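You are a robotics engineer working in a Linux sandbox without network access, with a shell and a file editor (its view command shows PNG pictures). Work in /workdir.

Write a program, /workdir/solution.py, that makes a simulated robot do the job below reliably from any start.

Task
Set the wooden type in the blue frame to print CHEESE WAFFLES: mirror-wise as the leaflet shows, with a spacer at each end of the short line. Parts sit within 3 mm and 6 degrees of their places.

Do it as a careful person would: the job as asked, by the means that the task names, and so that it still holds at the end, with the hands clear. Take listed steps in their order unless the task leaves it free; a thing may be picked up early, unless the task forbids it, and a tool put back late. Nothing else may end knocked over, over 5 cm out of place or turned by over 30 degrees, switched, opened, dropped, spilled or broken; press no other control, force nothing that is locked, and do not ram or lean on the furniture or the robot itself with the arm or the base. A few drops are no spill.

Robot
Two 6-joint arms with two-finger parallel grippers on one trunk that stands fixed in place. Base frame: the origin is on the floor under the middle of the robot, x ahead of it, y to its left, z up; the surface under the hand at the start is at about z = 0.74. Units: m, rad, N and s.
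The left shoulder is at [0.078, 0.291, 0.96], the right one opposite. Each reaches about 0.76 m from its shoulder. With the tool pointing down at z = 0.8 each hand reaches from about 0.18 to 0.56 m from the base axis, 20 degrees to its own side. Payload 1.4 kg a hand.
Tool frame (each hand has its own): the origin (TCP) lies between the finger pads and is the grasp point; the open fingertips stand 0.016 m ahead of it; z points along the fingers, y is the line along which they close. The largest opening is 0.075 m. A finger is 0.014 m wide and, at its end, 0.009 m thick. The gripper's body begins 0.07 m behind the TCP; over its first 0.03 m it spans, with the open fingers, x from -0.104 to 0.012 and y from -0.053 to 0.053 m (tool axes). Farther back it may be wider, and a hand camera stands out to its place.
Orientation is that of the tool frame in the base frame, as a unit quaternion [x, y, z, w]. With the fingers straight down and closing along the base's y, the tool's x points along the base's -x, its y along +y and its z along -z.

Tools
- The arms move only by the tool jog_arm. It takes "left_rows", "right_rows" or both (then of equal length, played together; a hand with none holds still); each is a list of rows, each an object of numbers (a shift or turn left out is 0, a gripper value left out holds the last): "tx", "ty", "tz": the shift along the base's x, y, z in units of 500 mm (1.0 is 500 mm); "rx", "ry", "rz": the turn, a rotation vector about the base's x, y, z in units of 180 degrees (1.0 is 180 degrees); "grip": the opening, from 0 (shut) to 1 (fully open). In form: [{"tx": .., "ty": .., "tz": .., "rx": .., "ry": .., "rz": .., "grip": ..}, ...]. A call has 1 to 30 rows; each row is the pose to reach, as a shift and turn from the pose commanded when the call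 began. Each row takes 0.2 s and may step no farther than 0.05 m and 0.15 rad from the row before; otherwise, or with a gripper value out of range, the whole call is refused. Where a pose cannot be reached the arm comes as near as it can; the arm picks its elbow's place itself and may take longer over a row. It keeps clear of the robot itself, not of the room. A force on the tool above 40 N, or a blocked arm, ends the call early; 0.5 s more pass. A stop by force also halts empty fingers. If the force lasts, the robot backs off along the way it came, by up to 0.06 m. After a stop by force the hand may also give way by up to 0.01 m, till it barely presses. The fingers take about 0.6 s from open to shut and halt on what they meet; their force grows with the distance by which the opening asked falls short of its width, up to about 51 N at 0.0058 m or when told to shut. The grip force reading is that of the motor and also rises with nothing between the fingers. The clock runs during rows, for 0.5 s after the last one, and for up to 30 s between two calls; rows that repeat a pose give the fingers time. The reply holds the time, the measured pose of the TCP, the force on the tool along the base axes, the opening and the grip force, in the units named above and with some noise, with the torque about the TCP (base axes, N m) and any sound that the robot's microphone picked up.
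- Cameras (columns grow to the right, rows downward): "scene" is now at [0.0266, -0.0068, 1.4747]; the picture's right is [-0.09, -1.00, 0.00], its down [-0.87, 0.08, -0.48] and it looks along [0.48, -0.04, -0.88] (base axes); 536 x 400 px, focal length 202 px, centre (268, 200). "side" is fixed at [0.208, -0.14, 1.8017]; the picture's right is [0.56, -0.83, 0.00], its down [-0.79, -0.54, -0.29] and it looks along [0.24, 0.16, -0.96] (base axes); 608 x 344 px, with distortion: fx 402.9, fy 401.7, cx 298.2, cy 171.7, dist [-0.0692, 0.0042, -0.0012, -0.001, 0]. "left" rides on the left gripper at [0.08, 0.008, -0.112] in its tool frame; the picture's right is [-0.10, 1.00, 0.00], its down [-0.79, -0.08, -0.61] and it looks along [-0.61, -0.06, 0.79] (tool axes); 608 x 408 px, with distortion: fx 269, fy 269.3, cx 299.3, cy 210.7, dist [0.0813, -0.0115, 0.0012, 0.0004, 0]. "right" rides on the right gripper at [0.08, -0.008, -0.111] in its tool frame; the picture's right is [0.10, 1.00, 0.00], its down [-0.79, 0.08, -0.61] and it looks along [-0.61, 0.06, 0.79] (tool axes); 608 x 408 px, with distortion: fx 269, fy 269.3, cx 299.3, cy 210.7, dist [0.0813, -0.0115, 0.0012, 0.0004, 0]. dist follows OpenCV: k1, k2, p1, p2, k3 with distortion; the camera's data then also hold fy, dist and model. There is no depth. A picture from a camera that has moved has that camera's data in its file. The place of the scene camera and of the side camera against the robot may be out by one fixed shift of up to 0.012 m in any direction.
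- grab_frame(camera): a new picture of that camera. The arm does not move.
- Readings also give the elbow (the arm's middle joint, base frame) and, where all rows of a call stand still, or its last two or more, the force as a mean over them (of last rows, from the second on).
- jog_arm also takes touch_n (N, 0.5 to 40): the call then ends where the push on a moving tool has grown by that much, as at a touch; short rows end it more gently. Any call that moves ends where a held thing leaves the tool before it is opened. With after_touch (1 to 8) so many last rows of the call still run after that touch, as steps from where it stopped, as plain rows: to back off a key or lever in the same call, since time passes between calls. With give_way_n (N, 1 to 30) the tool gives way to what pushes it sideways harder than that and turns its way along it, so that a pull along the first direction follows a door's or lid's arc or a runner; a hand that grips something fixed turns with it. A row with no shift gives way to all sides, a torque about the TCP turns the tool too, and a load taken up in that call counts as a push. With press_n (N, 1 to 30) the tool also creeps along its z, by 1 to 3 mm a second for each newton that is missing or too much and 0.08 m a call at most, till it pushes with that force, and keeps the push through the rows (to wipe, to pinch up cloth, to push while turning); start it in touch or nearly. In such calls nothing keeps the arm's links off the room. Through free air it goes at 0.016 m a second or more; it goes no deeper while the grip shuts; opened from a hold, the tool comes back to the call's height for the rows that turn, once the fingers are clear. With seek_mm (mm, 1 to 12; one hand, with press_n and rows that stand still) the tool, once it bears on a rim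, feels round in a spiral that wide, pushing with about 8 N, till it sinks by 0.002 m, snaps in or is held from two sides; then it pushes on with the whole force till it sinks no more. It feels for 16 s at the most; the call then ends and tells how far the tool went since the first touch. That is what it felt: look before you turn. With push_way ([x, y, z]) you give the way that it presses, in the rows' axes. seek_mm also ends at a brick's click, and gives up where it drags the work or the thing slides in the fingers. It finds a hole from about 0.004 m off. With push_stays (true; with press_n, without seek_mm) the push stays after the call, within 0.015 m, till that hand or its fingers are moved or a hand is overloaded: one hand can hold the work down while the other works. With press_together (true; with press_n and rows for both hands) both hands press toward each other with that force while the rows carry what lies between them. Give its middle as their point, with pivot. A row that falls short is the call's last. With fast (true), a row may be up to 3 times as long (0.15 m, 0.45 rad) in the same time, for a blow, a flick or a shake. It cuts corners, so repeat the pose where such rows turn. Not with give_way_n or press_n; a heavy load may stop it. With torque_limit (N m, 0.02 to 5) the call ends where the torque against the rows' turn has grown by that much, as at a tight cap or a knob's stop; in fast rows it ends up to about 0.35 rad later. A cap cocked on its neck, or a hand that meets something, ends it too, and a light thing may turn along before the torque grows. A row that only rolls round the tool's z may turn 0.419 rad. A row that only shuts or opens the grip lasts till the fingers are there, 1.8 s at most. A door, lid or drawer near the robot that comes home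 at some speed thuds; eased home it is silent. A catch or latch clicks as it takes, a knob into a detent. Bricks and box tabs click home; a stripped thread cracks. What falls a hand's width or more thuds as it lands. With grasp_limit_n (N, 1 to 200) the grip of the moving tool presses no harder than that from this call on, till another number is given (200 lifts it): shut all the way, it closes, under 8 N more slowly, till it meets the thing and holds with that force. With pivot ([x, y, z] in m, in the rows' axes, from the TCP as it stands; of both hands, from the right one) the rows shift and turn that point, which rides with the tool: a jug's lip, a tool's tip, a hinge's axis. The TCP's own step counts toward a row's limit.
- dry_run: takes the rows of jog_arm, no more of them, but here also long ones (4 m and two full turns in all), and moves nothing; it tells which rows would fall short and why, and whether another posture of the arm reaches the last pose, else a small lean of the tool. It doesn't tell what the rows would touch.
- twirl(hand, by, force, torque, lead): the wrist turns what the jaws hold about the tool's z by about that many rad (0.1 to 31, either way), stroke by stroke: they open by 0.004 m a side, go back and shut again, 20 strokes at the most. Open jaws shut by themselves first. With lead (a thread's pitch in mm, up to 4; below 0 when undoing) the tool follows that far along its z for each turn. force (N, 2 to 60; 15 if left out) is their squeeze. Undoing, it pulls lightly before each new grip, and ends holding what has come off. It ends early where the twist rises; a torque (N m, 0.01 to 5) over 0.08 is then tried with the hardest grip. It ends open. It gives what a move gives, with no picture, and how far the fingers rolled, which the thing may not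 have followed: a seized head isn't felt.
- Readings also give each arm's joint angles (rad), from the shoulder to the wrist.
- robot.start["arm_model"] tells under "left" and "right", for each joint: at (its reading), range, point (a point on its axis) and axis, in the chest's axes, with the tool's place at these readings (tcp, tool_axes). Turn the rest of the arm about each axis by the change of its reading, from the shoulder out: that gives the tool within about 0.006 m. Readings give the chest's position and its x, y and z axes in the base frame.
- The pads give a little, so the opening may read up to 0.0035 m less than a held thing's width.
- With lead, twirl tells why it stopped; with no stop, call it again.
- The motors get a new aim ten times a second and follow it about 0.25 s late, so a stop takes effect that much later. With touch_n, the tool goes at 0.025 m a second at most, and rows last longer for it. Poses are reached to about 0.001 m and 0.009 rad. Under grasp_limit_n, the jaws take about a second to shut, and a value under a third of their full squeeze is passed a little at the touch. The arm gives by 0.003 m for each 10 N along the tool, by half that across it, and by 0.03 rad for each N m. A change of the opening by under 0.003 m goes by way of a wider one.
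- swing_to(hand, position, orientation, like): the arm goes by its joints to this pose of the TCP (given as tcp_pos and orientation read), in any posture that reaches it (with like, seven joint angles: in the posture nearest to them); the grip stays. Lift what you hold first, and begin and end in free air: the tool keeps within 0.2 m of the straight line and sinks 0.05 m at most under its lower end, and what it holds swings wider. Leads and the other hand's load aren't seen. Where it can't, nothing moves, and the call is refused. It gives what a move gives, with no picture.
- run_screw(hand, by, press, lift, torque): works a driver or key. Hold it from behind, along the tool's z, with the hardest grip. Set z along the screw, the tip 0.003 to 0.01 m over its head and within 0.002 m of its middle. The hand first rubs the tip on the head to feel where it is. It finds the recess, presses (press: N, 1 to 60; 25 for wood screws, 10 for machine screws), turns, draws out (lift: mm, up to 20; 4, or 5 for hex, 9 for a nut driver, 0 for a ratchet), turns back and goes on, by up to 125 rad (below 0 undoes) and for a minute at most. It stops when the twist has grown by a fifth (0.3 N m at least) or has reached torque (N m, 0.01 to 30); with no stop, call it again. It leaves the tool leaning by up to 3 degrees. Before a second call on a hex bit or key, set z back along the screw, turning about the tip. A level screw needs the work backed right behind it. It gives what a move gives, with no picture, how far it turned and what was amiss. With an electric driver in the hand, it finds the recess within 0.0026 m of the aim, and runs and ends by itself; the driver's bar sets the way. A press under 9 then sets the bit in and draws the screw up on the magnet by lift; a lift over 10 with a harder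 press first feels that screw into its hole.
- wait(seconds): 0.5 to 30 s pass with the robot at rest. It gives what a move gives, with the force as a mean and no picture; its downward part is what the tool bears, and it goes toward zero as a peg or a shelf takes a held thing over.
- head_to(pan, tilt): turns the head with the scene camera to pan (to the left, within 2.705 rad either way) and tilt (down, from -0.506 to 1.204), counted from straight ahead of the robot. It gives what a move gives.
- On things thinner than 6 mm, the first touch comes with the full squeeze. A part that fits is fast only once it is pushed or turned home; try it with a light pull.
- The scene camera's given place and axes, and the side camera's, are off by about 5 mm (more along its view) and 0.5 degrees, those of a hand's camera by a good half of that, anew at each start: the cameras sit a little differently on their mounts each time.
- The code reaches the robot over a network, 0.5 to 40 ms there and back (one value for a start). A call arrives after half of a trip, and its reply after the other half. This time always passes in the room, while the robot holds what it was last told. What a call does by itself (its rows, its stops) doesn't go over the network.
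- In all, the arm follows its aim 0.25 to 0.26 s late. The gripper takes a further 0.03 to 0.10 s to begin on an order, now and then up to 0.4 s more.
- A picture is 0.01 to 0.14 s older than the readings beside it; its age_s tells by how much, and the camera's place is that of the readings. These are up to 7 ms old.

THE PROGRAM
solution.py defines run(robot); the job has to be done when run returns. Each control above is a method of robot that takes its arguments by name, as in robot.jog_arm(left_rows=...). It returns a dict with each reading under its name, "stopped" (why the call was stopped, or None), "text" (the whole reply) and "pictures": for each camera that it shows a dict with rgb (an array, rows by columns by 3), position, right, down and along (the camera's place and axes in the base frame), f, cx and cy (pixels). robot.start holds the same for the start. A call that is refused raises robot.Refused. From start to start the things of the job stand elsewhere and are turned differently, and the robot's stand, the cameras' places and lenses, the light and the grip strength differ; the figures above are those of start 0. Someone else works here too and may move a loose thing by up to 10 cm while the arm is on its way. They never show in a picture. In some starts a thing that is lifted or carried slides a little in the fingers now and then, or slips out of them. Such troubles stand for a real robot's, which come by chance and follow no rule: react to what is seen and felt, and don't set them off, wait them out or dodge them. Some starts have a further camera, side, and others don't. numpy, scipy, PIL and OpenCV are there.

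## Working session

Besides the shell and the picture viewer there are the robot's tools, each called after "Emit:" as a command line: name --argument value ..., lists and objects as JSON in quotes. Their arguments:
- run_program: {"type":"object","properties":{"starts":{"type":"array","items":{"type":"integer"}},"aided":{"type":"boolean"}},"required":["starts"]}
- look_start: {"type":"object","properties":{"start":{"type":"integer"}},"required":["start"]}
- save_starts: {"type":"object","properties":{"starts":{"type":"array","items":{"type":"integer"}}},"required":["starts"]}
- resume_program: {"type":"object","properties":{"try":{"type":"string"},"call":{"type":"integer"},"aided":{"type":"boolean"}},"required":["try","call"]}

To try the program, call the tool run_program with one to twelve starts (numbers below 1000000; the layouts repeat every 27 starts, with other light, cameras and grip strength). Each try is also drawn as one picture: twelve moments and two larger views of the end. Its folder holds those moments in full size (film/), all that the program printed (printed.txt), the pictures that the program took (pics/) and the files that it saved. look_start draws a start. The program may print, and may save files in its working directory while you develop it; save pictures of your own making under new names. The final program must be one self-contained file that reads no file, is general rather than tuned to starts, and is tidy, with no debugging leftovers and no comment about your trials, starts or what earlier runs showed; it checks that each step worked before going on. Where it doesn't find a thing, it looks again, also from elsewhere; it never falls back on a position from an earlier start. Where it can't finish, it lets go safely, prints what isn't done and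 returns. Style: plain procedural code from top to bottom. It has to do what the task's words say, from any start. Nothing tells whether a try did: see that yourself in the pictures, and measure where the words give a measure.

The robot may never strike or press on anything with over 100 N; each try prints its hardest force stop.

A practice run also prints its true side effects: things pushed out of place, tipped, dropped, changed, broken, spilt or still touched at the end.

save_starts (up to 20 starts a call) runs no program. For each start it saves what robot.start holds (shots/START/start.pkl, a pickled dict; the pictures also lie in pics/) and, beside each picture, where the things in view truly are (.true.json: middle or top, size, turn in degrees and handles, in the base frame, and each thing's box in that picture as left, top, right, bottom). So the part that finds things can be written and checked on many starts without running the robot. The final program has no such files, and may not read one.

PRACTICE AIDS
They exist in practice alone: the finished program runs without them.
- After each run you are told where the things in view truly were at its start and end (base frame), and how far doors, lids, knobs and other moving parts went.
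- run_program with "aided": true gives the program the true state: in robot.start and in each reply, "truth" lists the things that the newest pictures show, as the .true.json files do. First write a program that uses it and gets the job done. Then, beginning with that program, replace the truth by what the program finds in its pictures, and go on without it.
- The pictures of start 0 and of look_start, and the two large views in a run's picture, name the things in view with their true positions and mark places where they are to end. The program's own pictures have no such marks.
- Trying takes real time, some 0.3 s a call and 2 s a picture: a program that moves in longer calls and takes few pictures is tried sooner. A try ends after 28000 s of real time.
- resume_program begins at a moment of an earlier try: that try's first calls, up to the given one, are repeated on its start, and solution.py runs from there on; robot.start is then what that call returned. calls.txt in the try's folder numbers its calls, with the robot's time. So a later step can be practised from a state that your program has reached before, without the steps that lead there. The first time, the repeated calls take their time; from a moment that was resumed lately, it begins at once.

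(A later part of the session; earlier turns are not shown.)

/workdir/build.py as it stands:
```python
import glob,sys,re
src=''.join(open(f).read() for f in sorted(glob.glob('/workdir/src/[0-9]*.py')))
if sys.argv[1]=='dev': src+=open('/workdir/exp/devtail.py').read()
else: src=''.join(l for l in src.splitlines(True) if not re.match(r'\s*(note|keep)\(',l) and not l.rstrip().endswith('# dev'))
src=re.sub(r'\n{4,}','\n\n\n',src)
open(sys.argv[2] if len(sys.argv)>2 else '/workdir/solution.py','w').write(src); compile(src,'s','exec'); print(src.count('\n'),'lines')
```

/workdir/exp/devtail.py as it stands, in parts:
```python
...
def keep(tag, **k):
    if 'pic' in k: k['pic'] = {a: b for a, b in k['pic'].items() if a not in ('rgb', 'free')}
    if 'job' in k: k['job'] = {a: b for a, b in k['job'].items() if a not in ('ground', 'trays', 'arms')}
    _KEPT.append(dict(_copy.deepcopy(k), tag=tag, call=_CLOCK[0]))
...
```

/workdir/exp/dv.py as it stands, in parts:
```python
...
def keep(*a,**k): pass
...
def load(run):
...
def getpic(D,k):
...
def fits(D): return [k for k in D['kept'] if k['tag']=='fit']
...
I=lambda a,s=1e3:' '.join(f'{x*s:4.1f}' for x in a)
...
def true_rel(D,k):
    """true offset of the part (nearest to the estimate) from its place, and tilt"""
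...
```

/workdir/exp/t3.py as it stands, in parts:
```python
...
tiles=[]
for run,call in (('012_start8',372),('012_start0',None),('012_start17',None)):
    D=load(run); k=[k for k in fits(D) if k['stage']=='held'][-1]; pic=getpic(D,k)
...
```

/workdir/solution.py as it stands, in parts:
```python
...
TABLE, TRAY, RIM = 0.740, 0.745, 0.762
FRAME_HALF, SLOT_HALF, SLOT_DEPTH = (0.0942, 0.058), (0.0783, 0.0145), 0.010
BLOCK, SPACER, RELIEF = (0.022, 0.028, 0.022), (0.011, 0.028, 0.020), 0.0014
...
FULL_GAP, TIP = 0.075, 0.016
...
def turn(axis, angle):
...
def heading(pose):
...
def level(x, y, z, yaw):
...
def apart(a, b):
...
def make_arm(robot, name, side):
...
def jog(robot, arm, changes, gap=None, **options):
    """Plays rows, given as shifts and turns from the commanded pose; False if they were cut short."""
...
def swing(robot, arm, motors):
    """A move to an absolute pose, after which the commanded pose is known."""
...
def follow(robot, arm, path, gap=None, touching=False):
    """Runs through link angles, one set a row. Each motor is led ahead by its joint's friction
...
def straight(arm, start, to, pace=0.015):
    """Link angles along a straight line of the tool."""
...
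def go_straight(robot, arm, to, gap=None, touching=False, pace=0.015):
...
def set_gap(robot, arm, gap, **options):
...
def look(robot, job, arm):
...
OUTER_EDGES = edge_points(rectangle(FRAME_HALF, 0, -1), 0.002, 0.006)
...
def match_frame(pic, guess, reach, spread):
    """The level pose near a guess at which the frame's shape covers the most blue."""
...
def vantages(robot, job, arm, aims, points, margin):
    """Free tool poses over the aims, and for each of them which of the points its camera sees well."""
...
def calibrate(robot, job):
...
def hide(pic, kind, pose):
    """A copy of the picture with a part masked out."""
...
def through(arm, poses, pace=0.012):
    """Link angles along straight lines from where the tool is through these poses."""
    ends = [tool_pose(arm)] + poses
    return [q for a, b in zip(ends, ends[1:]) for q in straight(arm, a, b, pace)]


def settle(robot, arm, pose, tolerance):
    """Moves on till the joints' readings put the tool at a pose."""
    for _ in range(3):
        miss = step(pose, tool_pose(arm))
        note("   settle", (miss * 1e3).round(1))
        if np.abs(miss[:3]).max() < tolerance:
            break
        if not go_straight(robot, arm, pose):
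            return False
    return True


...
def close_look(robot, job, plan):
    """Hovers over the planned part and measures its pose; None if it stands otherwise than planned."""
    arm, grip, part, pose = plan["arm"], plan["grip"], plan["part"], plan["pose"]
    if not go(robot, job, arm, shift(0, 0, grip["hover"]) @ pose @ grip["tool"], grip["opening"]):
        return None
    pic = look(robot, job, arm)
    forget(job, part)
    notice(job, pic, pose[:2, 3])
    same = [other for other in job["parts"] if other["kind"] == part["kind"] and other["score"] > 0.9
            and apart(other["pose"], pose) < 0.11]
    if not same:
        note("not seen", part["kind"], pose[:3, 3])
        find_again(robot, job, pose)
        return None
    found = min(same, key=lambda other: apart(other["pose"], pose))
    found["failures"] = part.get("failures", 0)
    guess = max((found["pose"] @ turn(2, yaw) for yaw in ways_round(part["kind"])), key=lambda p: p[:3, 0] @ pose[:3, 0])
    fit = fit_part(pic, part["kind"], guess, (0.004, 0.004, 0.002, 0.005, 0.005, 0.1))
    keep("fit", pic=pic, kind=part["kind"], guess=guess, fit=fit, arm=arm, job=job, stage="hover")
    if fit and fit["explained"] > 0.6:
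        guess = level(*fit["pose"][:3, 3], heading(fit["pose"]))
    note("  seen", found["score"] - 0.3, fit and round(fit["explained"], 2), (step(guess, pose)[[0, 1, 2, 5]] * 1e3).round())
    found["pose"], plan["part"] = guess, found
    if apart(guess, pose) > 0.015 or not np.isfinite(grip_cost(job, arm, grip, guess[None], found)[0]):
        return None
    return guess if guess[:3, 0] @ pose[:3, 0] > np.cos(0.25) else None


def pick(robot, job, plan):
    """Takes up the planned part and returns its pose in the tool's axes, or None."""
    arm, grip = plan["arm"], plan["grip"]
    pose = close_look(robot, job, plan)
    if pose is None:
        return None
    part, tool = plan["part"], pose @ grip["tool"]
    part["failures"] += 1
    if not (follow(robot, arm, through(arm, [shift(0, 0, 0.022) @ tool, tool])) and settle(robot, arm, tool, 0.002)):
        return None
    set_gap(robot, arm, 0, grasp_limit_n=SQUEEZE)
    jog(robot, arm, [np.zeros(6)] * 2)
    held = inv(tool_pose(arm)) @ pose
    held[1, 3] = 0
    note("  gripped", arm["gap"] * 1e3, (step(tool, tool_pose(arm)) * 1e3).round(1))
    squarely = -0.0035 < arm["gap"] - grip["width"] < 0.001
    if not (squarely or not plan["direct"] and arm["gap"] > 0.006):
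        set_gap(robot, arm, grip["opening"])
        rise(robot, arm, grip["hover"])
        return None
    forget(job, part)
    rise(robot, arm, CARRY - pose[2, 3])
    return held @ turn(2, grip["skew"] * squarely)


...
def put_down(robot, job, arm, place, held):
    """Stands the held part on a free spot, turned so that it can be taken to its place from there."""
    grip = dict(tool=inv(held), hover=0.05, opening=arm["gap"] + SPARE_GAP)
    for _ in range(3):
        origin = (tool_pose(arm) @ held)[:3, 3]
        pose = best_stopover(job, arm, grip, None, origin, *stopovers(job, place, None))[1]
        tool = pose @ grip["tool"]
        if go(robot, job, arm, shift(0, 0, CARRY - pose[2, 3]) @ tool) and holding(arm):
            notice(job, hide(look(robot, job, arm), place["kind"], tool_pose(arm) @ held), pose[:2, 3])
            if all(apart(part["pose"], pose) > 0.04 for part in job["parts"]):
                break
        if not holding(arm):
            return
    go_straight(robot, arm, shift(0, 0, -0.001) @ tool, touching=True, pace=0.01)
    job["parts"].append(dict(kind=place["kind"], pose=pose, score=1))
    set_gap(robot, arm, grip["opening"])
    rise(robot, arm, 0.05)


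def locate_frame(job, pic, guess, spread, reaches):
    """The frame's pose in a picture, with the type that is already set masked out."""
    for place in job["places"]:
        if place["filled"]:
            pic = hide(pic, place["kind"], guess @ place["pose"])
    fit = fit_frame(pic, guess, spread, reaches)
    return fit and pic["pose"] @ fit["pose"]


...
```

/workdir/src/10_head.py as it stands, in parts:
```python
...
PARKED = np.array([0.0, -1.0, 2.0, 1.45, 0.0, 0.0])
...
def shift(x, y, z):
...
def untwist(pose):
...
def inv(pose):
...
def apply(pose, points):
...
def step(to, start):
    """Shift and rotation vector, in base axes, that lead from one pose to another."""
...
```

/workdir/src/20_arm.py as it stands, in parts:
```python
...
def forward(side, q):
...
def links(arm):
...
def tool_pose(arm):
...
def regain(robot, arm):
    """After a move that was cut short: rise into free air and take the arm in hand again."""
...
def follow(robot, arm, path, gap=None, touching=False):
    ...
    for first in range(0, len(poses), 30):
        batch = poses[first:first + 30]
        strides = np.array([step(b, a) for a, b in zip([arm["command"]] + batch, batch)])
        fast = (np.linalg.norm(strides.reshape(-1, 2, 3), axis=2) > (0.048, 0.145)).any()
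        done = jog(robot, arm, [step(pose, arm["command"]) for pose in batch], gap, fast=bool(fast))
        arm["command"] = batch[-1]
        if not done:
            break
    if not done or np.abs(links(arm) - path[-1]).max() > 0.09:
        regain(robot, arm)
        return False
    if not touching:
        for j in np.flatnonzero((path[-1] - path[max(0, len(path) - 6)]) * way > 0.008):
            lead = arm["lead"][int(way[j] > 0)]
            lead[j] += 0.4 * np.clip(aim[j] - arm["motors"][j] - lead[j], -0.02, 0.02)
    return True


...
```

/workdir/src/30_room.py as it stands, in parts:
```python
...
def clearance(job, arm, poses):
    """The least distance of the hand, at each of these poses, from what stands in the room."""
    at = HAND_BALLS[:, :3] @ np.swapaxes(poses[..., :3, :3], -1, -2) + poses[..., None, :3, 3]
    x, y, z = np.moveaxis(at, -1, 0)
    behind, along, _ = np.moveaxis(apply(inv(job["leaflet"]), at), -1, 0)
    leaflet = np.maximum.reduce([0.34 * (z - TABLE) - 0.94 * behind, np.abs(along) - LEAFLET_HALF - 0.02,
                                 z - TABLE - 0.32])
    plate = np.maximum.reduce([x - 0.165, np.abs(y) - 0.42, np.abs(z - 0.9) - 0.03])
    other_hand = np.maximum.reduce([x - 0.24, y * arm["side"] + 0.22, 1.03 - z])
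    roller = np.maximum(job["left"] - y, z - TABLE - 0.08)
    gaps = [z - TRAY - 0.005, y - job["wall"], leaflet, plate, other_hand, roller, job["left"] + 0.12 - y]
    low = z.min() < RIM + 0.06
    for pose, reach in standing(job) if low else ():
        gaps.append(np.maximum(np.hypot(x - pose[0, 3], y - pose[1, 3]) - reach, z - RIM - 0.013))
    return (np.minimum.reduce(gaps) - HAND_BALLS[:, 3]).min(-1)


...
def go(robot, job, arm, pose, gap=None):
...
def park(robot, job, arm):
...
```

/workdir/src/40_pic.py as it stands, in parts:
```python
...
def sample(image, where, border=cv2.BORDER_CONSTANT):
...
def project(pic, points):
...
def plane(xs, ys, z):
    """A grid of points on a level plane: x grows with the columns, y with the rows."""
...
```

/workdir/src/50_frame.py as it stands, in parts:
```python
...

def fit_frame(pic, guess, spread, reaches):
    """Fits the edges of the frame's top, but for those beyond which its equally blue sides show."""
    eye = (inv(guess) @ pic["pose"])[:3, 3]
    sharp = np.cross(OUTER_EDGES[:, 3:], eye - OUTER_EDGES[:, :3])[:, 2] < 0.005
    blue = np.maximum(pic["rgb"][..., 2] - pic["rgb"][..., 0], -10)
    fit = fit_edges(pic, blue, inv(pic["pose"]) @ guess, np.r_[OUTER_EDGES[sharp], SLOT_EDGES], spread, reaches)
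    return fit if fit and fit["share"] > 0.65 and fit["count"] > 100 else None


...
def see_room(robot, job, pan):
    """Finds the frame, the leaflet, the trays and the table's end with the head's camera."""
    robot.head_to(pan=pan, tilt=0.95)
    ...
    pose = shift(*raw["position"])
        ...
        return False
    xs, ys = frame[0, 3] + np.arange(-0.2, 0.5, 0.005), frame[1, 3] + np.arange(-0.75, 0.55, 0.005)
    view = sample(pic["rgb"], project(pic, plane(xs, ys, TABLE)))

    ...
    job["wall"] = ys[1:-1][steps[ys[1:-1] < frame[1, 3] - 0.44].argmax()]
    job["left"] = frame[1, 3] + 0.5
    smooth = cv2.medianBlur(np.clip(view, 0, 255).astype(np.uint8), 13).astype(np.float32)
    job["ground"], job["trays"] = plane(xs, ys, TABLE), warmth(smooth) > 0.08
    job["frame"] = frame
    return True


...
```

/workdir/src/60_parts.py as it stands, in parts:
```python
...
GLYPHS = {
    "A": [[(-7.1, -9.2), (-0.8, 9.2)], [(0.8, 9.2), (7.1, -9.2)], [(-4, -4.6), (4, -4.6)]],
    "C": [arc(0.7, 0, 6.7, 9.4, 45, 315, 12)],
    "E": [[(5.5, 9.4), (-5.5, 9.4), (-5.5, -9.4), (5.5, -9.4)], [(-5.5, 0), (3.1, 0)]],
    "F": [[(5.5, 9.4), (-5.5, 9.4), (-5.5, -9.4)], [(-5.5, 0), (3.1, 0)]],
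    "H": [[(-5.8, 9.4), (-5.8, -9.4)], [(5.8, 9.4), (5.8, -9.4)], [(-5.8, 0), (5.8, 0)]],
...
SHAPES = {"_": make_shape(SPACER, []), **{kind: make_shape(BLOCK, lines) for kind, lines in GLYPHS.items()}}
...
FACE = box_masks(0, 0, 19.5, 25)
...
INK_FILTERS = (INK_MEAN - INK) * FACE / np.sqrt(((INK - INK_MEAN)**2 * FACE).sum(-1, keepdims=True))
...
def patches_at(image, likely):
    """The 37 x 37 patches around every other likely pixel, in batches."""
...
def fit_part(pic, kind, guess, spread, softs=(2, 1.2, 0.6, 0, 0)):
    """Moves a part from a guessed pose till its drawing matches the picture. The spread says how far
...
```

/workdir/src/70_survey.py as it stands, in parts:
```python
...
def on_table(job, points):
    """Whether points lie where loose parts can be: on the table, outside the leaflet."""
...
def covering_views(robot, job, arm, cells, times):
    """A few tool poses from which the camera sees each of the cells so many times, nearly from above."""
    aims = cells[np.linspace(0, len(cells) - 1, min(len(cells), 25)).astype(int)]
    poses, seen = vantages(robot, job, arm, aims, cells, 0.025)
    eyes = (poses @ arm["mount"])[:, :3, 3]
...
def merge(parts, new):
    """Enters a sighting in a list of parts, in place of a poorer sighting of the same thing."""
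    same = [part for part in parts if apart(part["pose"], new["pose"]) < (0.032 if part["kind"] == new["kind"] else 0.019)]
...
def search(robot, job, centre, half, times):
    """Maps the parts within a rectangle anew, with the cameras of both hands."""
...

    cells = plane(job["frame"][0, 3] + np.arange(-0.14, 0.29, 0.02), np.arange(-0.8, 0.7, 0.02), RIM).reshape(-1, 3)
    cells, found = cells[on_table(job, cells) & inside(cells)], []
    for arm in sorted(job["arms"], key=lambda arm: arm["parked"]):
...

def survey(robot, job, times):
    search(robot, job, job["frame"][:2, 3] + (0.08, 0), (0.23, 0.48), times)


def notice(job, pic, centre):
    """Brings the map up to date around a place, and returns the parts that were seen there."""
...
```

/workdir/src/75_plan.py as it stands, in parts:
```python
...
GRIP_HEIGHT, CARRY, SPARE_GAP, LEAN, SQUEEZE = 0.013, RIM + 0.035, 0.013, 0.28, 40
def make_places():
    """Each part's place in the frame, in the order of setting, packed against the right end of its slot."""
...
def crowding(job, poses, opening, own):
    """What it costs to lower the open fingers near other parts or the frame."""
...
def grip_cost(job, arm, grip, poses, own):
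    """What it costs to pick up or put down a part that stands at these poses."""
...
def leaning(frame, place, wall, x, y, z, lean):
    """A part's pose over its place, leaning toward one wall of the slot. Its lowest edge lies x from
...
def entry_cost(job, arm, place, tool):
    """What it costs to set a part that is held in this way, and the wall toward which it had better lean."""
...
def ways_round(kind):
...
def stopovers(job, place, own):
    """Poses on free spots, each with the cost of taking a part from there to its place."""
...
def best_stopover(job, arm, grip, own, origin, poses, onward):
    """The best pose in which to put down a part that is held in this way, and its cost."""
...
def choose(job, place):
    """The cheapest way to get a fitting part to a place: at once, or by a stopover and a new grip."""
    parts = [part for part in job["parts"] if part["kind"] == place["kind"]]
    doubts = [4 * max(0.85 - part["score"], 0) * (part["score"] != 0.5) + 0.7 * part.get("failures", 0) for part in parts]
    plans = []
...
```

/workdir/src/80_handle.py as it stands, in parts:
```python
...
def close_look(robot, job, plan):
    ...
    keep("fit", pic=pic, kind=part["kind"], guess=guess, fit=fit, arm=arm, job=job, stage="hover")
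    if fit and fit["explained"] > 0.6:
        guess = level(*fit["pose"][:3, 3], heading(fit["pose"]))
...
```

View /workdir/view/a.png

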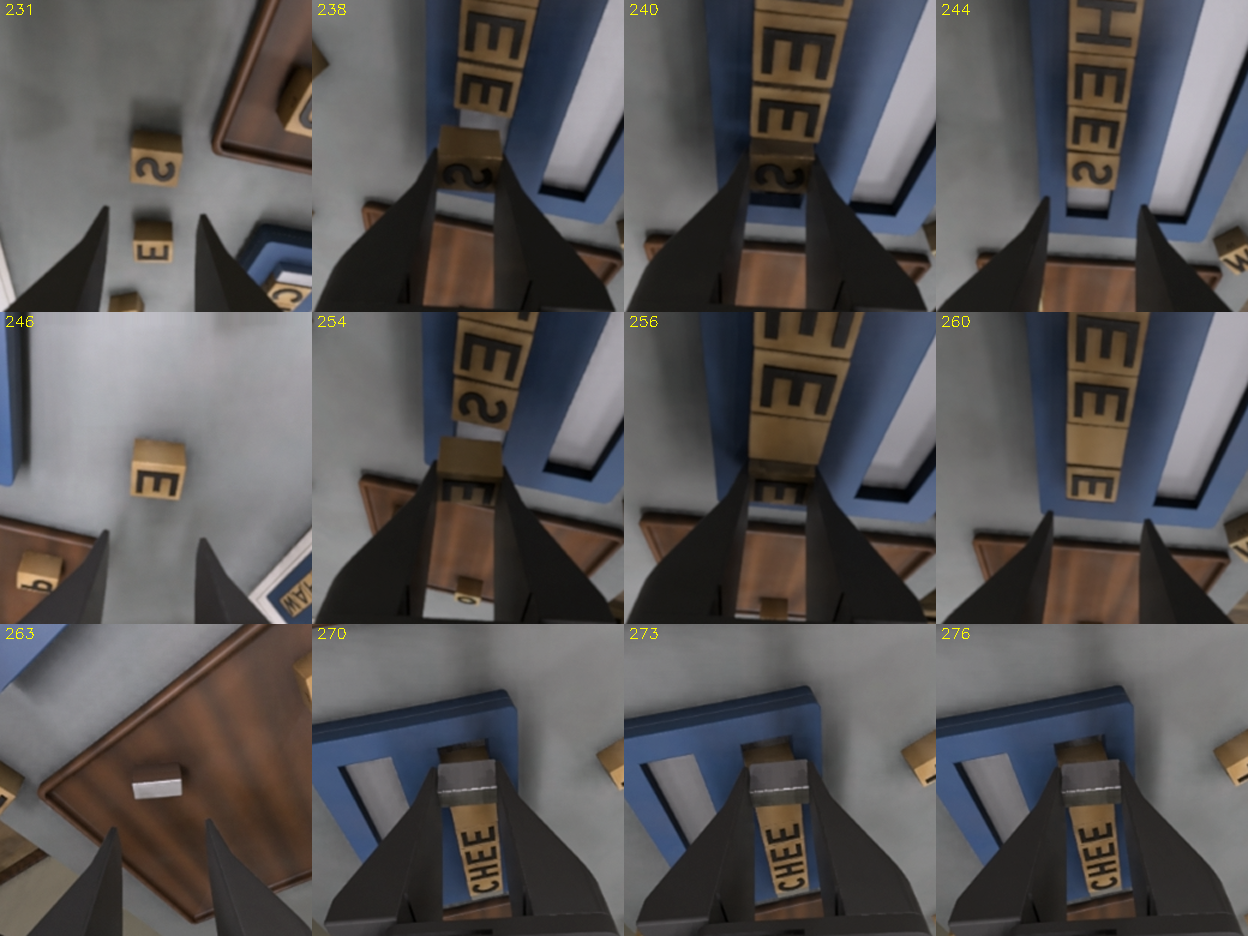

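```bash
cd /workdir/exp; cat > c1.py <<'E'
from dv import *
def letter_offset(pic, pose, kind):
    span = np.arange(-0.027, 0.0271, 0.001)
    view = sample(pic["rgb"], project(pic, apply(pose, plane(span, span, SHAPES[kind]["height"]))))
    best=(0,0,0)
    for rows, columns, patches in patches_at(view[..., 0], np.ones(view.shape[:2], bool)):
        deviation = np.sqrt(np.maximum(patches**2 @ FACE[0] - (patches @ FACE[0])**2, 0) + 60)
        scores = patches @ INK_FILTERS[list(GLYPHS).index(kind), 0] / deviation
        i=scores.argmax(); best=(scores[i],columns[i]-27,rows[i]-27)
    return best
for run in ('012_start17','012_start0','012_start8','012_start5'):
    D=load(run)
    for k in [k for k in fits(D) if k['stage']=='seated']:
        pic=getpic(D,k); P=k['frame']@k['place']['pose']; tr,tilt=true_rel(D,k)
        p2=pic
        f=fit_part(p2,k['kind'],P,(0.003,0.002,0.0001,0.001,0.001,0.05))
        g=fit_part(p2,k['kind'],P,(0.003,0.002,0.0001,0.3,0.001,0.05))
        print(k['call'],k['kind'],'true',I(tr),tilt,'| fit',round(f['explained'],2),I(untwist(inv(P)@f['pose'])[[0,1,5]]),'| top',round(g['explained'],2),I(untwist(inv(P@shift(0,0,.02))@g['pose']@shift(0,0,.02))[[0,1,3,5]]),'|',k['kind']!='_' and np.round(letter_offset(pic,P,k['kind']),2))
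E
python3 c1.py
```

```text
92 _ true -0.9  0.3  0.0 0 | fit 0.95 -0.6 -0.5 -9.6 | top 0.95 -0.6 -0.3 -98.9 -38.3 | False
118 C true -0.5  0.0  0.3 0 | fit 0.96  0.0 -0.1 -1.3 | top 0.96 -0.1 -0.1 -26.5 -8.7 | [0.94 0.   0.  ]
134 H true -1.7 -0.2  0.3 0 | fit 0.9 -1.0 -0.5  0.2 | top 0.9 -1.0 -0.5 -17.5 -4.1 | [ 0.93 -2.    0.  ]
178 E true -1.1  0.8  0.3 0 | fit 0.81 -0.8  0.4 10.7 | top 0.81 -0.8  0.4 12.2  7.2 | [0.9 0.  0. ]
193 E true -1.1 -0.2  0.3 0 | fit 0.88 -0.1 -0.2 -4.6 | top 0.88 -0.1 -0.3 -38.4  1.5 | [0.94 0.   0.  ]
239 S true -0.5  0.8  0.3 0 | fit 0.77 -1.0  0.3 -1.7 | top 0.78 -1.0  0.4 38.2 -17.6 | [ 0.89 -1.    1.  ]
309 E true -0.5 -0.3  0.3 0 | fit 0.83 -1.2 -0.3  5.6 | top 0.83 -1.2 -0.3 15.7 -0.7 | [ 0.88 -1.   -1.  ]
89 _ true -0.3 -1.2  5.0 26 | fit 0.66 -0.7  1.5 -30.7 | top 0.66 -0.7  1.7 -147.5 11.7 | False
104 C true -0.8 -0.7  0.3 0 | fit 0.83  0.4 -0.1 13.1 | top 0.84  0.4  0.1 91.5 -21.2 | [0.88 0.   0.  ]
190 H true -0.8  0.2  0.3 0 | fit 0.86 -0.1  0.1  9.6 | top 0.86 -0.0  0.3 30.7  2.4 | [0.93 0.   0.  ]
254 E true -1.0 -0.9  0.3 0 | fit 0.79 -0.4 -0.3 19.4 | top 0.8 -0.4 -0.1 68.9 -0.7 | [0.94 0.   0.  ]
407 E true -1.1 -1.0  4.3 24 | fit 0.25  1.7  1.7 -114.6 | top 0.31  1.6  1.7 -71.6 -146.9 | [0.61 1.   3.  ]
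642 S true -2.2 -0.9  0.3 0 | fit 0.75 -1.1 -0.2 -23.3 | top 0.76 -1.1 -0.1 24.8 -22.9 | [ 0.85 -1.   -1.  ]
685 E true -0.2 -0.2  0.3 0 | fit 0.87 -0.3  0.4  6.9 | top 0.87 -0.3  0.4 11.3  8.8 | [ 0.9 -1.   1. ]
118 _ true -0.8 -0.0  0.0 0 | fit 0.92 -0.4  0.3 10.8 | top 0.93 -0.4  0.2 34.5 29.2 | False
140 C true -0.3 -0.0  0.3 0 | fit 0.9  0.2 -0.3  9.0 | top 0.9  0.1 -0.3 22.0  4.0 | [0.87 0.   0.  ]
188 H true -0.3 -0.0  0.3 0 | fit 0.89 -0.2 -0.2  0.3 | top 0.89 -0.2 -0.2 -12.3  3.7 | [0.88 0.   0.  ]
213 E true -0.3 -0.0  0.3 0 | fit 0.91 -0.4  0.1 -9.3 | top 0.91 -0.4  0.2 51.3  5.9 | [ 0.88 -2.    0.  ]
228 E true -2.3 -0.0  0.3 0 | fit 0.78 -1.8  0.1 -4.4 | top 0.78 -1.9  0.2 46.1  2.5 | [ 0.86 -3.    1.  ]
244 S true -2.3  0.0  0.3 0 | fit 0.68 -1.7 -0.2 12.4 | top 0.68 -1.7 -0.1 33.8  4.8 | [ 0.93 -2.    0.  ]
260 E true -2.3  0.0  0.3 0 | fit 0.76 -0.8 -0.1 18.7 | top 0.76 -0.7 -0.1 29.1  6.3 | [ 0.91 -2.    0.  ]
177 _ true -0.6 -0.6  0.0 0 | fit 0.94 -0.2  0.0 11.0 | top 0.96 -0.2 -0.1 -78.2 -27.8 | False
236 C true -2.1 -0.2  0.3 0 | fit 0.84 -1.1 -0.1 -28.8 | top 0.84 -1.1 -0.1 -0.4 -31.1 | [ 0.94 -2.    0.  ]
```

```bash
cd /workdir; python3 - <<'E'
import re
def sub(f,a,b):
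    s=open(f).read(); assert s.count(a)==1,(f,a,s.count(a)); open(f,'w').write(s.replace(a,b))
sub('src/20_arm.py','''    if not done or np.abs(links(arm) - path[-1]).max() > 0.09:
        regain(robot, arm)
        return False
    if not touching:
''','''    if not done or (np.abs(step(forward(side, path[-1]), tool_pose(arm))) > (0.035,) * 3 + (0.15,) * 3).any():
        regain(robot, arm)
        return False
    if not touching and path[-1, 1] > PARKED[1] + 0.3 and np.abs(aim - arm["motors"]).max() < 0.07:
''')
sub('src/50_frame.py','''    return fit if fit and fit["share"] > 0.65 and fit["count"] > 100 else None''','''    return fit if fit and fit["share"] > 0.65 and fit["count"] > least else None''')
sub('src/50_frame.py','def fit_frame(pic, guess, spread, reaches):','def fit_frame(pic, guess, spread, reaches, least=100):')
sub('src/50_frame.py','np.arange(-0.75, 0.55, 0.005)','np.arange(-0.75, 0.68, 0.005)')
sub('src/50_frame.py','''    job["left"] = frame[1, 3] + 0.5
''','')
sub('src/50_frame.py','''    job["frame"] = frame
    return True''','''    beyond = ys[(ys > frame[1, 3] + 0.46) & job["trays"][:, 20:70].any(1)]
    job["frame"], job["left"] = frame, beyond.min(initial=frame[1, 3] + 0.58) - 0.04
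    note("left", job["left"] - frame[1, 3])
    return True''')
E
cat > exp/t_left.py <<'E'
from dv import *
def note(*a): print(*a,end=' ')
class R:
    def __init__(s,run):
        f=sorted(glob.glob(f'../runs/{run}/pics/*scene.png'))[-1]; s.raw=dict(json.load(open(f[:-4]+'.json')),rgb=cv2.imread(f)[...,::-1])
    def head_to(s,**k): pass
    def grab_frame(s,camera): return dict(pictures=dict(scene=s.raw))
import dv; dv.note=note
for run in sorted(os.listdir('../runs')):
    if run[:3] in('007','012','014'):
        print(run,end=' '); see_room(R(run),{},0); print()
E
cd exp; python3 t_left.py
```

```text
007_start1 leaflet 0.88240236 left 0.49000000000000116 
007_start10 leaflet 0.9337224 left 0.47500000000000103 
007_start12 leaflet 0.94201803 left 0.4600000000000011 
007_start15 leaflet 0.9778112 left 0.4500000000000011 
007_start16 leaflet 0.94645286 left 0.48000000000000115 
007_start17 leaflet 0.9178893 left 0.5200000000000011 
007_start22 leaflet 0.9636547 left 0.5050000000000012 
007_start24 leaflet 0.96038455 left 0.47000000000000114 
007_start4 leaflet 0.94102794 left 0.4900000000000011 
007_start5 leaflet 0.9095878 left 0.4900000000000012 
007_start8 leaflet 0.9280429 left 0.48000000000000115 
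007_start9 leaflet 0.96689194 left 0.5000000000000011 
012_start0 leaflet 0.95549786 left 0.47500000000000103 
012_start17 leaflet 0.92704827 left 0.5200000000000011 
012_start5 leaflet 0.90926796 left 0.4850000000000013 
012_start8 leaflet 0.91758525 left 0.49000000000000116 
014_start13 leaflet 0.9189803 left 0.4450000000000013 
014_start5 leaflet 0.90926796 left 0.4850000000000013 
```

```bash
cd /workdir; sed -i 's/job\["left"\] + 0.12 - y/job["left"] + 0.14 - y/' src/30_room.py
python3 - <<'E'
def sub(f,a,b):
    s=open(f).read(); assert s.count(a)==1,(f,a,s.count(a)); open(f,'w').write(s.replace(a,b))
sub('src/70_survey.py','''    aims = cells[np.linspace(0, len(cells) - 1, min(len(cells), 25)).astype(int)]
''','''    aims = job["dice"].permutation(cells)[:30]
''')
sub('src/70_survey.py','''    cells = plane(job["frame"][0, 3] + np.arange(-0.14, 0.29, 0.02), np.arange(-0.8, 0.7, 0.02), RIM).reshape(-1, 3)
''','''    cells = plane(job["frame"][0, 3] + np.arange(-0.16, 0.36, 0.02), np.arange(-0.8, 0.7, 0.02), RIM).reshape(-1, 3)
''')
sub('src/70_survey.py','''def survey(robot, job, times):
    search(robot, job, job["frame"][:2, 3] + (0.08, 0), (0.23, 0.48), times)
''','''def survey(robot, job, beyond=0.0):
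    search(robot, job, job["frame"][:2, 3] + (0.07, 0), np.add((0.22, 0.48), beyond), 2)
''')
E
cat > src/80_handle.py <<'E'


# ---------------------------------------------------------------- picking up and putting down

def through(arm, poses, pace=0.012):
    """Link angles along straight lines from where the tool is through these poses."""
    ends = [tool_pose(arm)] + list(poses)
    return [q for a, b in zip(ends, ends[1:]) for q in straight(arm, a, b, pace)]


def settle(robot, arm, pose, tolerance):
    """Moves on till the joints' readings put the tool at a pose."""
    for _ in range(3):
        miss = step(pose, tool_pose(arm))
        note("   settle", (miss * 1e3).round(1))
        if np.abs(miss[:3]).max() < tolerance:
            break
        if not go_straight(robot, arm, pose):
            return False
    return True


def rise(robot, arm, height):
    return go_straight(robot, arm, shift(0, 0, height) @ tool_pose(arm))


def holding(arm):
    return arm["gap"] > 0.006


def forget(job, part):
    job["parts"] = [other for other in job["parts"] if other is not part]


def find_again(robot, job, pose):
    search(robot, job, pose[:2, 3], (0.12, 0.12), 2)


def widest_opening(job, grip, pose, own):
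    """As much more opening than a grip needs as the things around the part leave room for."""
    openings = [min(grip["opening"] + more, FULL_GAP) for more in (0.010, 0.005, 0)]
    return min(openings, key=lambda opening: crowding(job, (pose @ grip["tool"])[None], opening, own)[0])


def close_look(robot, job, plan):
    """Hovers over the planned part and measures its pose; None if it stands otherwise than planned."""
    arm, grip, part, pose = plan["arm"], plan["grip"], plan["part"], plan["pose"]
    kind, part["failures"] = part["kind"], part.get("failures", 0) + 0.5
    if not go(robot, job, arm, shift(0, 0, grip["hover"]) @ pose @ grip["tool"], widest_opening(job, grip, pose, part)):
        return None
    pic = look(robot, job, arm)
    forget(job, part)
    notice(job, pic, pose[:2, 3])
    found = min([other for other in job["parts"] if other["kind"] == kind and other["score"] > 0.9
                 and apart(other["pose"], pose) < 0.11], key=lambda other: apart(other["pose"], pose), default=None)
    if found is None:
        note("not seen", kind, pose[:3, 3])
        find_again(robot, job, pose)
        return None
    found["failures"], plan["part"] = part["failures"], found
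    guess = max((found["pose"] @ turn(2, yaw) for yaw in ways_round(kind)), key=lambda p: p[:3, 0] @ pose[:3, 0])
    fit = fit_part(pic, kind, guess, (0.004, 0.004, 0.0001 if kind == "_" else 0.002, 0.005, 0.005, 0.1))
    keep("fit", pic=pic, kind=kind, guess=guess, fit=fit, arm=arm, job=job, stage="hover")
    note("  seen", found["score"] - 0.3, fit and round(fit["explained"], 2), fit and (step(fit["pose"], pose)[[0, 1, 2, 5]] * 1e3).round())
    if fit is None or fit["explained"] < 0.6:
        found["failures"] += 1
        return None
    seen = level(*fit["pose"][:3, 3], heading(fit["pose"]))
    found["pose"] = level(*seen[:2, 3], guess[2, 3], heading(seen))
    if apart(seen, pose) > 0.015 or seen[:3, 0] @ pose[:3, 0] < np.cos(0.25):
        return None
    return seen if np.isfinite(grip_cost(job, arm, grip, found["pose"][None], found)[0]) else None


def close_on(robot, arm, tool, opening):
    """Brings the fingers down round a part, lining them up just over it, and shuts them."""
    over = shift(0, 0, 0.017) @ tool
    if not (go_straight(robot, arm, over, opening, pace=0.012) and settle(robot, arm, over, 0.003)
            and go_straight(robot, arm, tool, pace=0.008)):
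        return False
    miss = step(tool, tool_pose(arm))
    if miss[2] < -0.006 or np.abs(miss[:2]).max() > 0.002 and not settle(robot, arm, tool, 0.002):
        note("  blocked", (miss * 1e3).round(1))
        return False
    set_gap(robot, arm, 0, grasp_limit_n=SQUEEZE)
    return jog(robot, arm, [np.zeros(6)] * 2) and holding(arm)


def pick(robot, job, plan):
    """Takes up the planned part and returns its pose in the tool's axes, or None."""
    arm, grip = plan["arm"], plan["grip"]
    pose = close_look(robot, job, plan)
    if pose is None:
        return None
    part, tool = plan["part"], pose @ grip["tool"]
    opening = widest_opening(job, grip, pose, part)
    shut = close_on(robot, arm, tool, opening)
    held = inv(tool_pose(arm)) @ pose
    held[1, 3] = 0
    note("  gripped", arm["gap"] * 1e3, (step(tool, tool_pose(arm)) * 1e3).round(1))
    squarely = -0.0035 < arm["gap"] - grip["width"] < 0.001
    if not shut or plan["direct"] and not squarely:
        part["failures"] += 0.5
        set_gap(robot, arm, opening)
        go_straight(robot, arm, shift(0, 0, grip["hover"]) @ tool)
        return None
    forget(job, part)
    rise(robot, arm, CARRY - pose[2, 3])
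    return held @ turn(2, grip["skew"] * squarely)


def put_down(robot, job, arm, place, held):
    """Stands the held part on a free spot, turned so that it can be taken to its place from there."""
    grip = dict(tool=inv(held), hover=0.05, opening=arm["gap"] + SPARE_GAP)
    for _ in range(4):
        origin = (tool_pose(arm) @ held)[:3, 3]
        pose = best_stopover(job, arm, grip, None, origin, *stopovers(job, place, None))[1]
        tool = pose @ grip["tool"]
        if go(robot, job, arm, shift(0, 0, CARRY - pose[2, 3]) @ tool) and holding(arm):
            notice(job, hide(look(robot, job, arm), place["kind"], tool_pose(arm) @ held), pose[:2, 3])
            if all(apart(part["pose"], pose) > 0.04 for part in job["parts"]):
                break
        if not holding(arm):
            return False
    go_straight(robot, arm, shift(0, 0, -0.001) @ tool, touching=True, pace=0.01)
    job["parts"].append(dict(kind=place["kind"], pose=pose, score=1))
    set_gap(robot, arm, grip["opening"])
    rise(robot, arm, 0.05)
    return True


# ---------------------------------------------------------------- setting

def locate_frame(job, pic, guess, spread=0.004):
    """The frame's pose in a picture, with the type that is already set masked out."""
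    for place in job["places"]:
        if place["filled"]:
            pic = hide(pic, place["kind"], guess @ place["pose"])
    fit = fit_frame(pic, guess, np.multiply(spread, (1, 1, 0.5, 2.5, 2.5, 5)), (16, 10, 6, 4, 3), 45)
    return fit and pic["pose"] @ fit["pose"]


def view_frame(robot, job, arm):
    """Looks at the whole frame from above; returns the picture and the frame's pose in it, or None."""
    aims = job["frame"][:3, 3] + plane((-0.08, -0.04, 0), arm["side"] * np.array((0, 0.04, 0.08)), 0).reshape(-1, 3)
    poses, seen = vantages(robot, job, arm, aims, apply(job["frame"], OUTER_EDGES[::8, :3]), 0.035)
    eyes = (poses @ arm["mount"])[:, :3, 3]
    merit = seen.mean(1) - np.linalg.norm(eyes - job["frame"][:3, 3] - (0, 0, 0.2), axis=1)
    for pose in poses[np.argsort(-merit - 0.05 * job["dice"].random(len(poses)))[:3]]:
        if go(robot, job, arm, pose):
            pic = look(robot, job, arm)
            frame = locate_frame(job, pic, job["frame"])
            if frame is None:
                frame = locate_frame(job, pic, match_frame(pic, job["frame"], 0.12, 0.8)[1], 0.008)
            if frame is not None:
                job["frame"] = level(*frame[:2, 3], RIM, heading(frame))
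                return pic, frame
    return None


def letter_match(pic, pose, kind):
    """How well a block's letter shows near the place that its pose gives, and how far off it is."""
    span = np.arange(-27, 28) / 1000
    view = sample(pic["rgb"][..., 0].copy(), project(pic, apply(pose, plane(span, span, SHAPES[kind]["height"]))))
    rows, columns, patches = next(patches_at(view, np.ones(view.shape, bool)))
    deviation = np.sqrt(np.maximum(patches**2 @ FACE[0] - (patches @ FACE[0])**2, 0) + 60)
    scores = patches @ INK_FILTERS[list(GLYPHS).index(kind), 0] / deviation
    return scores.max(), span[columns[scores.argmax()]], span[rows[scores.argmax()]]


def in_place(pic, frame, place):
    """Whether a picture shows the right part standing upright on the floor of the slot at its place."""
    kind, pose = place["kind"], frame @ place["pose"]
    if kind == "_":
        fit = fit_part(pic, kind, pose, (0.003, 0.002, 0.0001, 0.001, 0.001, 0.05))
        score, x, y = (fit["explained"], *(inv(pose) @ fit["pose"])[:2, 3]) if fit else (0, 0, 0)
    else:
        score, x, y = letter_match(pic, pose, kind)
    note("  in place", kind, round(score, 2), round(x * 1e3, 1), round(y * 1e3, 1))
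    return score > 0.72 and -0.0055 < x < 0.0035 and abs(y) < 0.0022


def enter(robot, arm, place, frame, held, wall, inset):
    """Dips one edge of the held part into the slot, slides it to the wall, rights the part, lowers it and
    packs it up to its neighbour. If it does not go in, it is lifted clear again."""
    def move(*stances):
        poses = [leaning(frame, place, wall, *stance) @ inv(held) for stance in stances]
        return follow(robot, arm, through(arm, poses, 0.004), touching=True) and holding(arm)

    def edge():
        x, y, z = apply(inv(frame @ place["pose"]) @ tool_pose(arm) @ held, (0, wall * BLOCK[1] / 2, 0))
        note("   edge", round(x * 1e3, 1), round((wall * y - SLOT_HALF[1]) * 1e3, 1), round((z - SLOT_DEPTH) * 1e3, 1))
        return x, wall * y - SLOT_HALF[1], z - SLOT_DEPTH

    x = 0.005 if place["last"] else -0.005
    if not (move((-ASIDE, -inset, 0.004, LEAN), (x + 0.003 * place["last"], -inset, 0.004, LEAN))
            and edge() and move((x, -inset, -0.011, LEAN))):
        return False
    z = edge()[2]
    if z < -0.004:
        x = min(x, 0.002)
        if not (move((x, 0.008, z - 0.001, LEAN)) and edge() and move((x, 0.008, z - 0.001, 0)) and edge()
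                and move((x, 0.002, -0.017, 0))):
            return False
        floor = edge()[2]
        if floor < min(z + 0.002, -0.0075):
            return move((x, 0, floor + 0.003, 0), (0.010, 0, floor + 0.003, 0)) and edge() and move((0.001, 0, floor + 0.001, 0))
    x, y, z = edge()
    move((x - 0.003, min(y, 0), z + 0.004, 0), (x - 0.003, min(y, 0), 0.02, 0))
    return False


def insert(robot, job, arm, place, held):
    """Takes the held part to its place, sets it in and lets go of it; False if it is not in."""
    for inset in (0.004, 0.006):
        cost, wall = entry_cost(job, arm, place, inv(held))
        over, near = (leaning(job["frame"], place, wall, -ASIDE, -inset, z, LEAN) @ inv(held) for z in (CARRY - RIM, 0.02))
        if not (np.isfinite(cost) and holding(arm) and go(robot, job, arm, over) and go_straight(robot, arm, near)):
            continue
        pic, part = look(robot, job, arm), tool_pose(arm) @ held
        fit = fit_part(pic, place["kind"], part, (0.002, 0.0005, 0.002, 0.02, 0.06, 0.04))
        note("  held", fit and round(fit["explained"], 2), fit and (untwist(inv(part) @ fit["pose"]) * 1e3).round(1))
        frame = locate_frame(job, hide(pic, place["kind"], part), job["frame"])
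        note("  frame", None if frame is None else (untwist(inv(job["frame"]) @ frame) * 1e3).round(1))
        keep("fit", pic=pic, kind=place["kind"], guess=part, fit=fit, arm=arm, job=job, frame=job["frame"] if frame is None else frame, stage="held", place=place)
        if frame is None:
            before = job["frame"]
            if not (rise(robot, arm, 0.03) and view_frame(robot, job, arm) and apart(before, job["frame"]) < 0.005
                    and go(robot, job, arm, over) and go_straight(robot, arm, near)):
                continue
            frame = before
        job["frame"] = level(*frame[:2, 3], RIM, heading(frame))
        entered = enter(robot, arm, place, frame, held, wall, inset)
        keep("in", entered=entered, wall=wall, kind=place["kind"], place=place)
        if entered:
            set_gap(robot, arm, BLOCK[1] + SPARE_GAP)
            rise(robot, arm, 0.045)
            return True
        note("  NOT IN")
    return False


def seated(robot, job, arm, place):
    pic = look(robot, job, arm)
    frame = locate_frame(job, hide(pic, place["kind"], job["frame"] @ place["pose"]), job["frame"])
    keep("fit", pic=pic, kind=place["kind"], guess=job["frame"] @ place["pose"], fit=None, arm=arm, job=job, frame=job["frame"] if frame is None else frame, stage="seated", place=place)
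    if frame is not None and in_place(pic, frame, place):
        return True
    view = view_frame(robot, job, arm)
    return view is not None and in_place(*view, place)


def fill(robot, job, place):
    searches = 0
    for _ in range(14):
        plan = choose(job, place)
        if plan is None:
            if searches == 2:
                break
            survey(robot, job, 0.1)
            searches += 1
            continue
        arm = plan["arm"]
        note("PLAN", place["kind"], arm["name"], plan["direct"], plan["cost"], np.degrees(np.arcsin(plan["grip"]["tool"][2, 0])).round(), plan["grip"]["skew"])
        held = pick(robot, job, plan)
        if held is None:
            continue
        if plan["direct"] and insert(robot, job, arm, place, held):
            if not seated(robot, job, arm, place):
                note("NOT SEATED")
            return True
        if not (holding(arm) and put_down(robot, job, arm, place, held)):
            note("DROPPED")
            find_again(robot, job, tool_pose(arm))
    return False
E
cat > src/90_run.py <<'E'


def run(robot):
    arms = [make_arm(robot, "left", 1), make_arm(robot, "right", -1)]
    job = dict(arms=arms, parts=[], places=make_places(), dice=np.random.default_rng(0))
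    for arm in arms:
        swing(robot, arm, PARKED)
        arm["parked"] = True
    if not any(see_room(robot, job, pan) for pan in (0, 0.3, -0.3)):
        return
    calibrate(robot, job)
    survey(robot, job)
    for place in job["places"]:
        place["filled"] = fill(robot, job, place)
        if not place["filled"]:
            break
    view = view_frame(robot, job, min(arms, key=lambda arm: arm["parked"]))
    print("".join(place["kind"] if view and in_place(*view, place) else "?" for place in job["places"]))
    for arm in arms:
        park(robot, job, arm)
        note("leads", (arm["lead"] * 1e3).round().ravel())
E
sed -i 's/^GRIP_HEIGHT, CARRY, SPARE_GAP, LEAN, SQUEEZE = .*/GRIP_HEIGHT, CARRY, SPARE_GAP, SQUEEZE = 0.013, RIM + 0.035, 0.013, 40\nLEAN, ASIDE = 0.28, 0.012/' src/75_plan.py
sed -i "s/if a not in ('ground', 'trays', 'arms')/if a not in ('ground', 'trays', 'arms', 'dice')/" exp/devtail.py
python3 build.py dev; python3 -m pyflakes solution.py 2>&1 | head; cd exp; python3 - <<'E'
from dv import *
D=load('012_start17')
class R: start=D['start']
job=dict([k for k in D['kept'] if k['tag']=='map'][0]['job'],dice=np.random.default_rng(0))
arms=[ [k for k in D['looks'] if k['arm']['side']==s][-1]['arm'] for s in (1,-1)]; job['arms']=arms
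for arm in arms:
    cells = plane(job["frame"][0, 3] + np.arange(-0.14, 0.29, 0.02), np.arange(-0.8, 0.7, 0.02), RIM).reshape(-1, 3)
    cells=cells[on_table(job,cells)&(cells[:,1]*arm['side']>=0)]
    t=time.time(); print(len(covering_views(R,job,arm,cells,2)),time.time()-t)
k=[k for k in fits(D) if k['stage']=='seated'][3]; print(in_place(getpic(D,k),k['frame'],k['place']))
import dv
dv.go=lambda r,j,a,p:print(p[:3,3],(p@a['mount'])[:3,3])
print(job['frame'][:3,3]); view_frame(R,job,arms[0]);view_frame(R,job,arms[1])
E
```

```text
1429 lines
python3.13: No module named pyflakes
7 0.8087000846862793
10 0.879063606262207
True
[ 0.37 -0.18  0.76]
[ 0.36 -0.11  0.95] [ 0.41 -0.06  1.06]
[ 0.38 -0.06  0.95] [ 0.33 -0.03  1.06]
[ 0.33 -0.11  0.88] [ 0.29 -0.13  1.  ]
[ 0.36 -0.22  0.95] [ 0.29 -0.2   1.06]
[ 0.38 -0.18  0.94] [ 0.39 -0.22  1.06]
[ 0.37 -0.28  0.88] [ 0.33 -0.27  1.  ]
```

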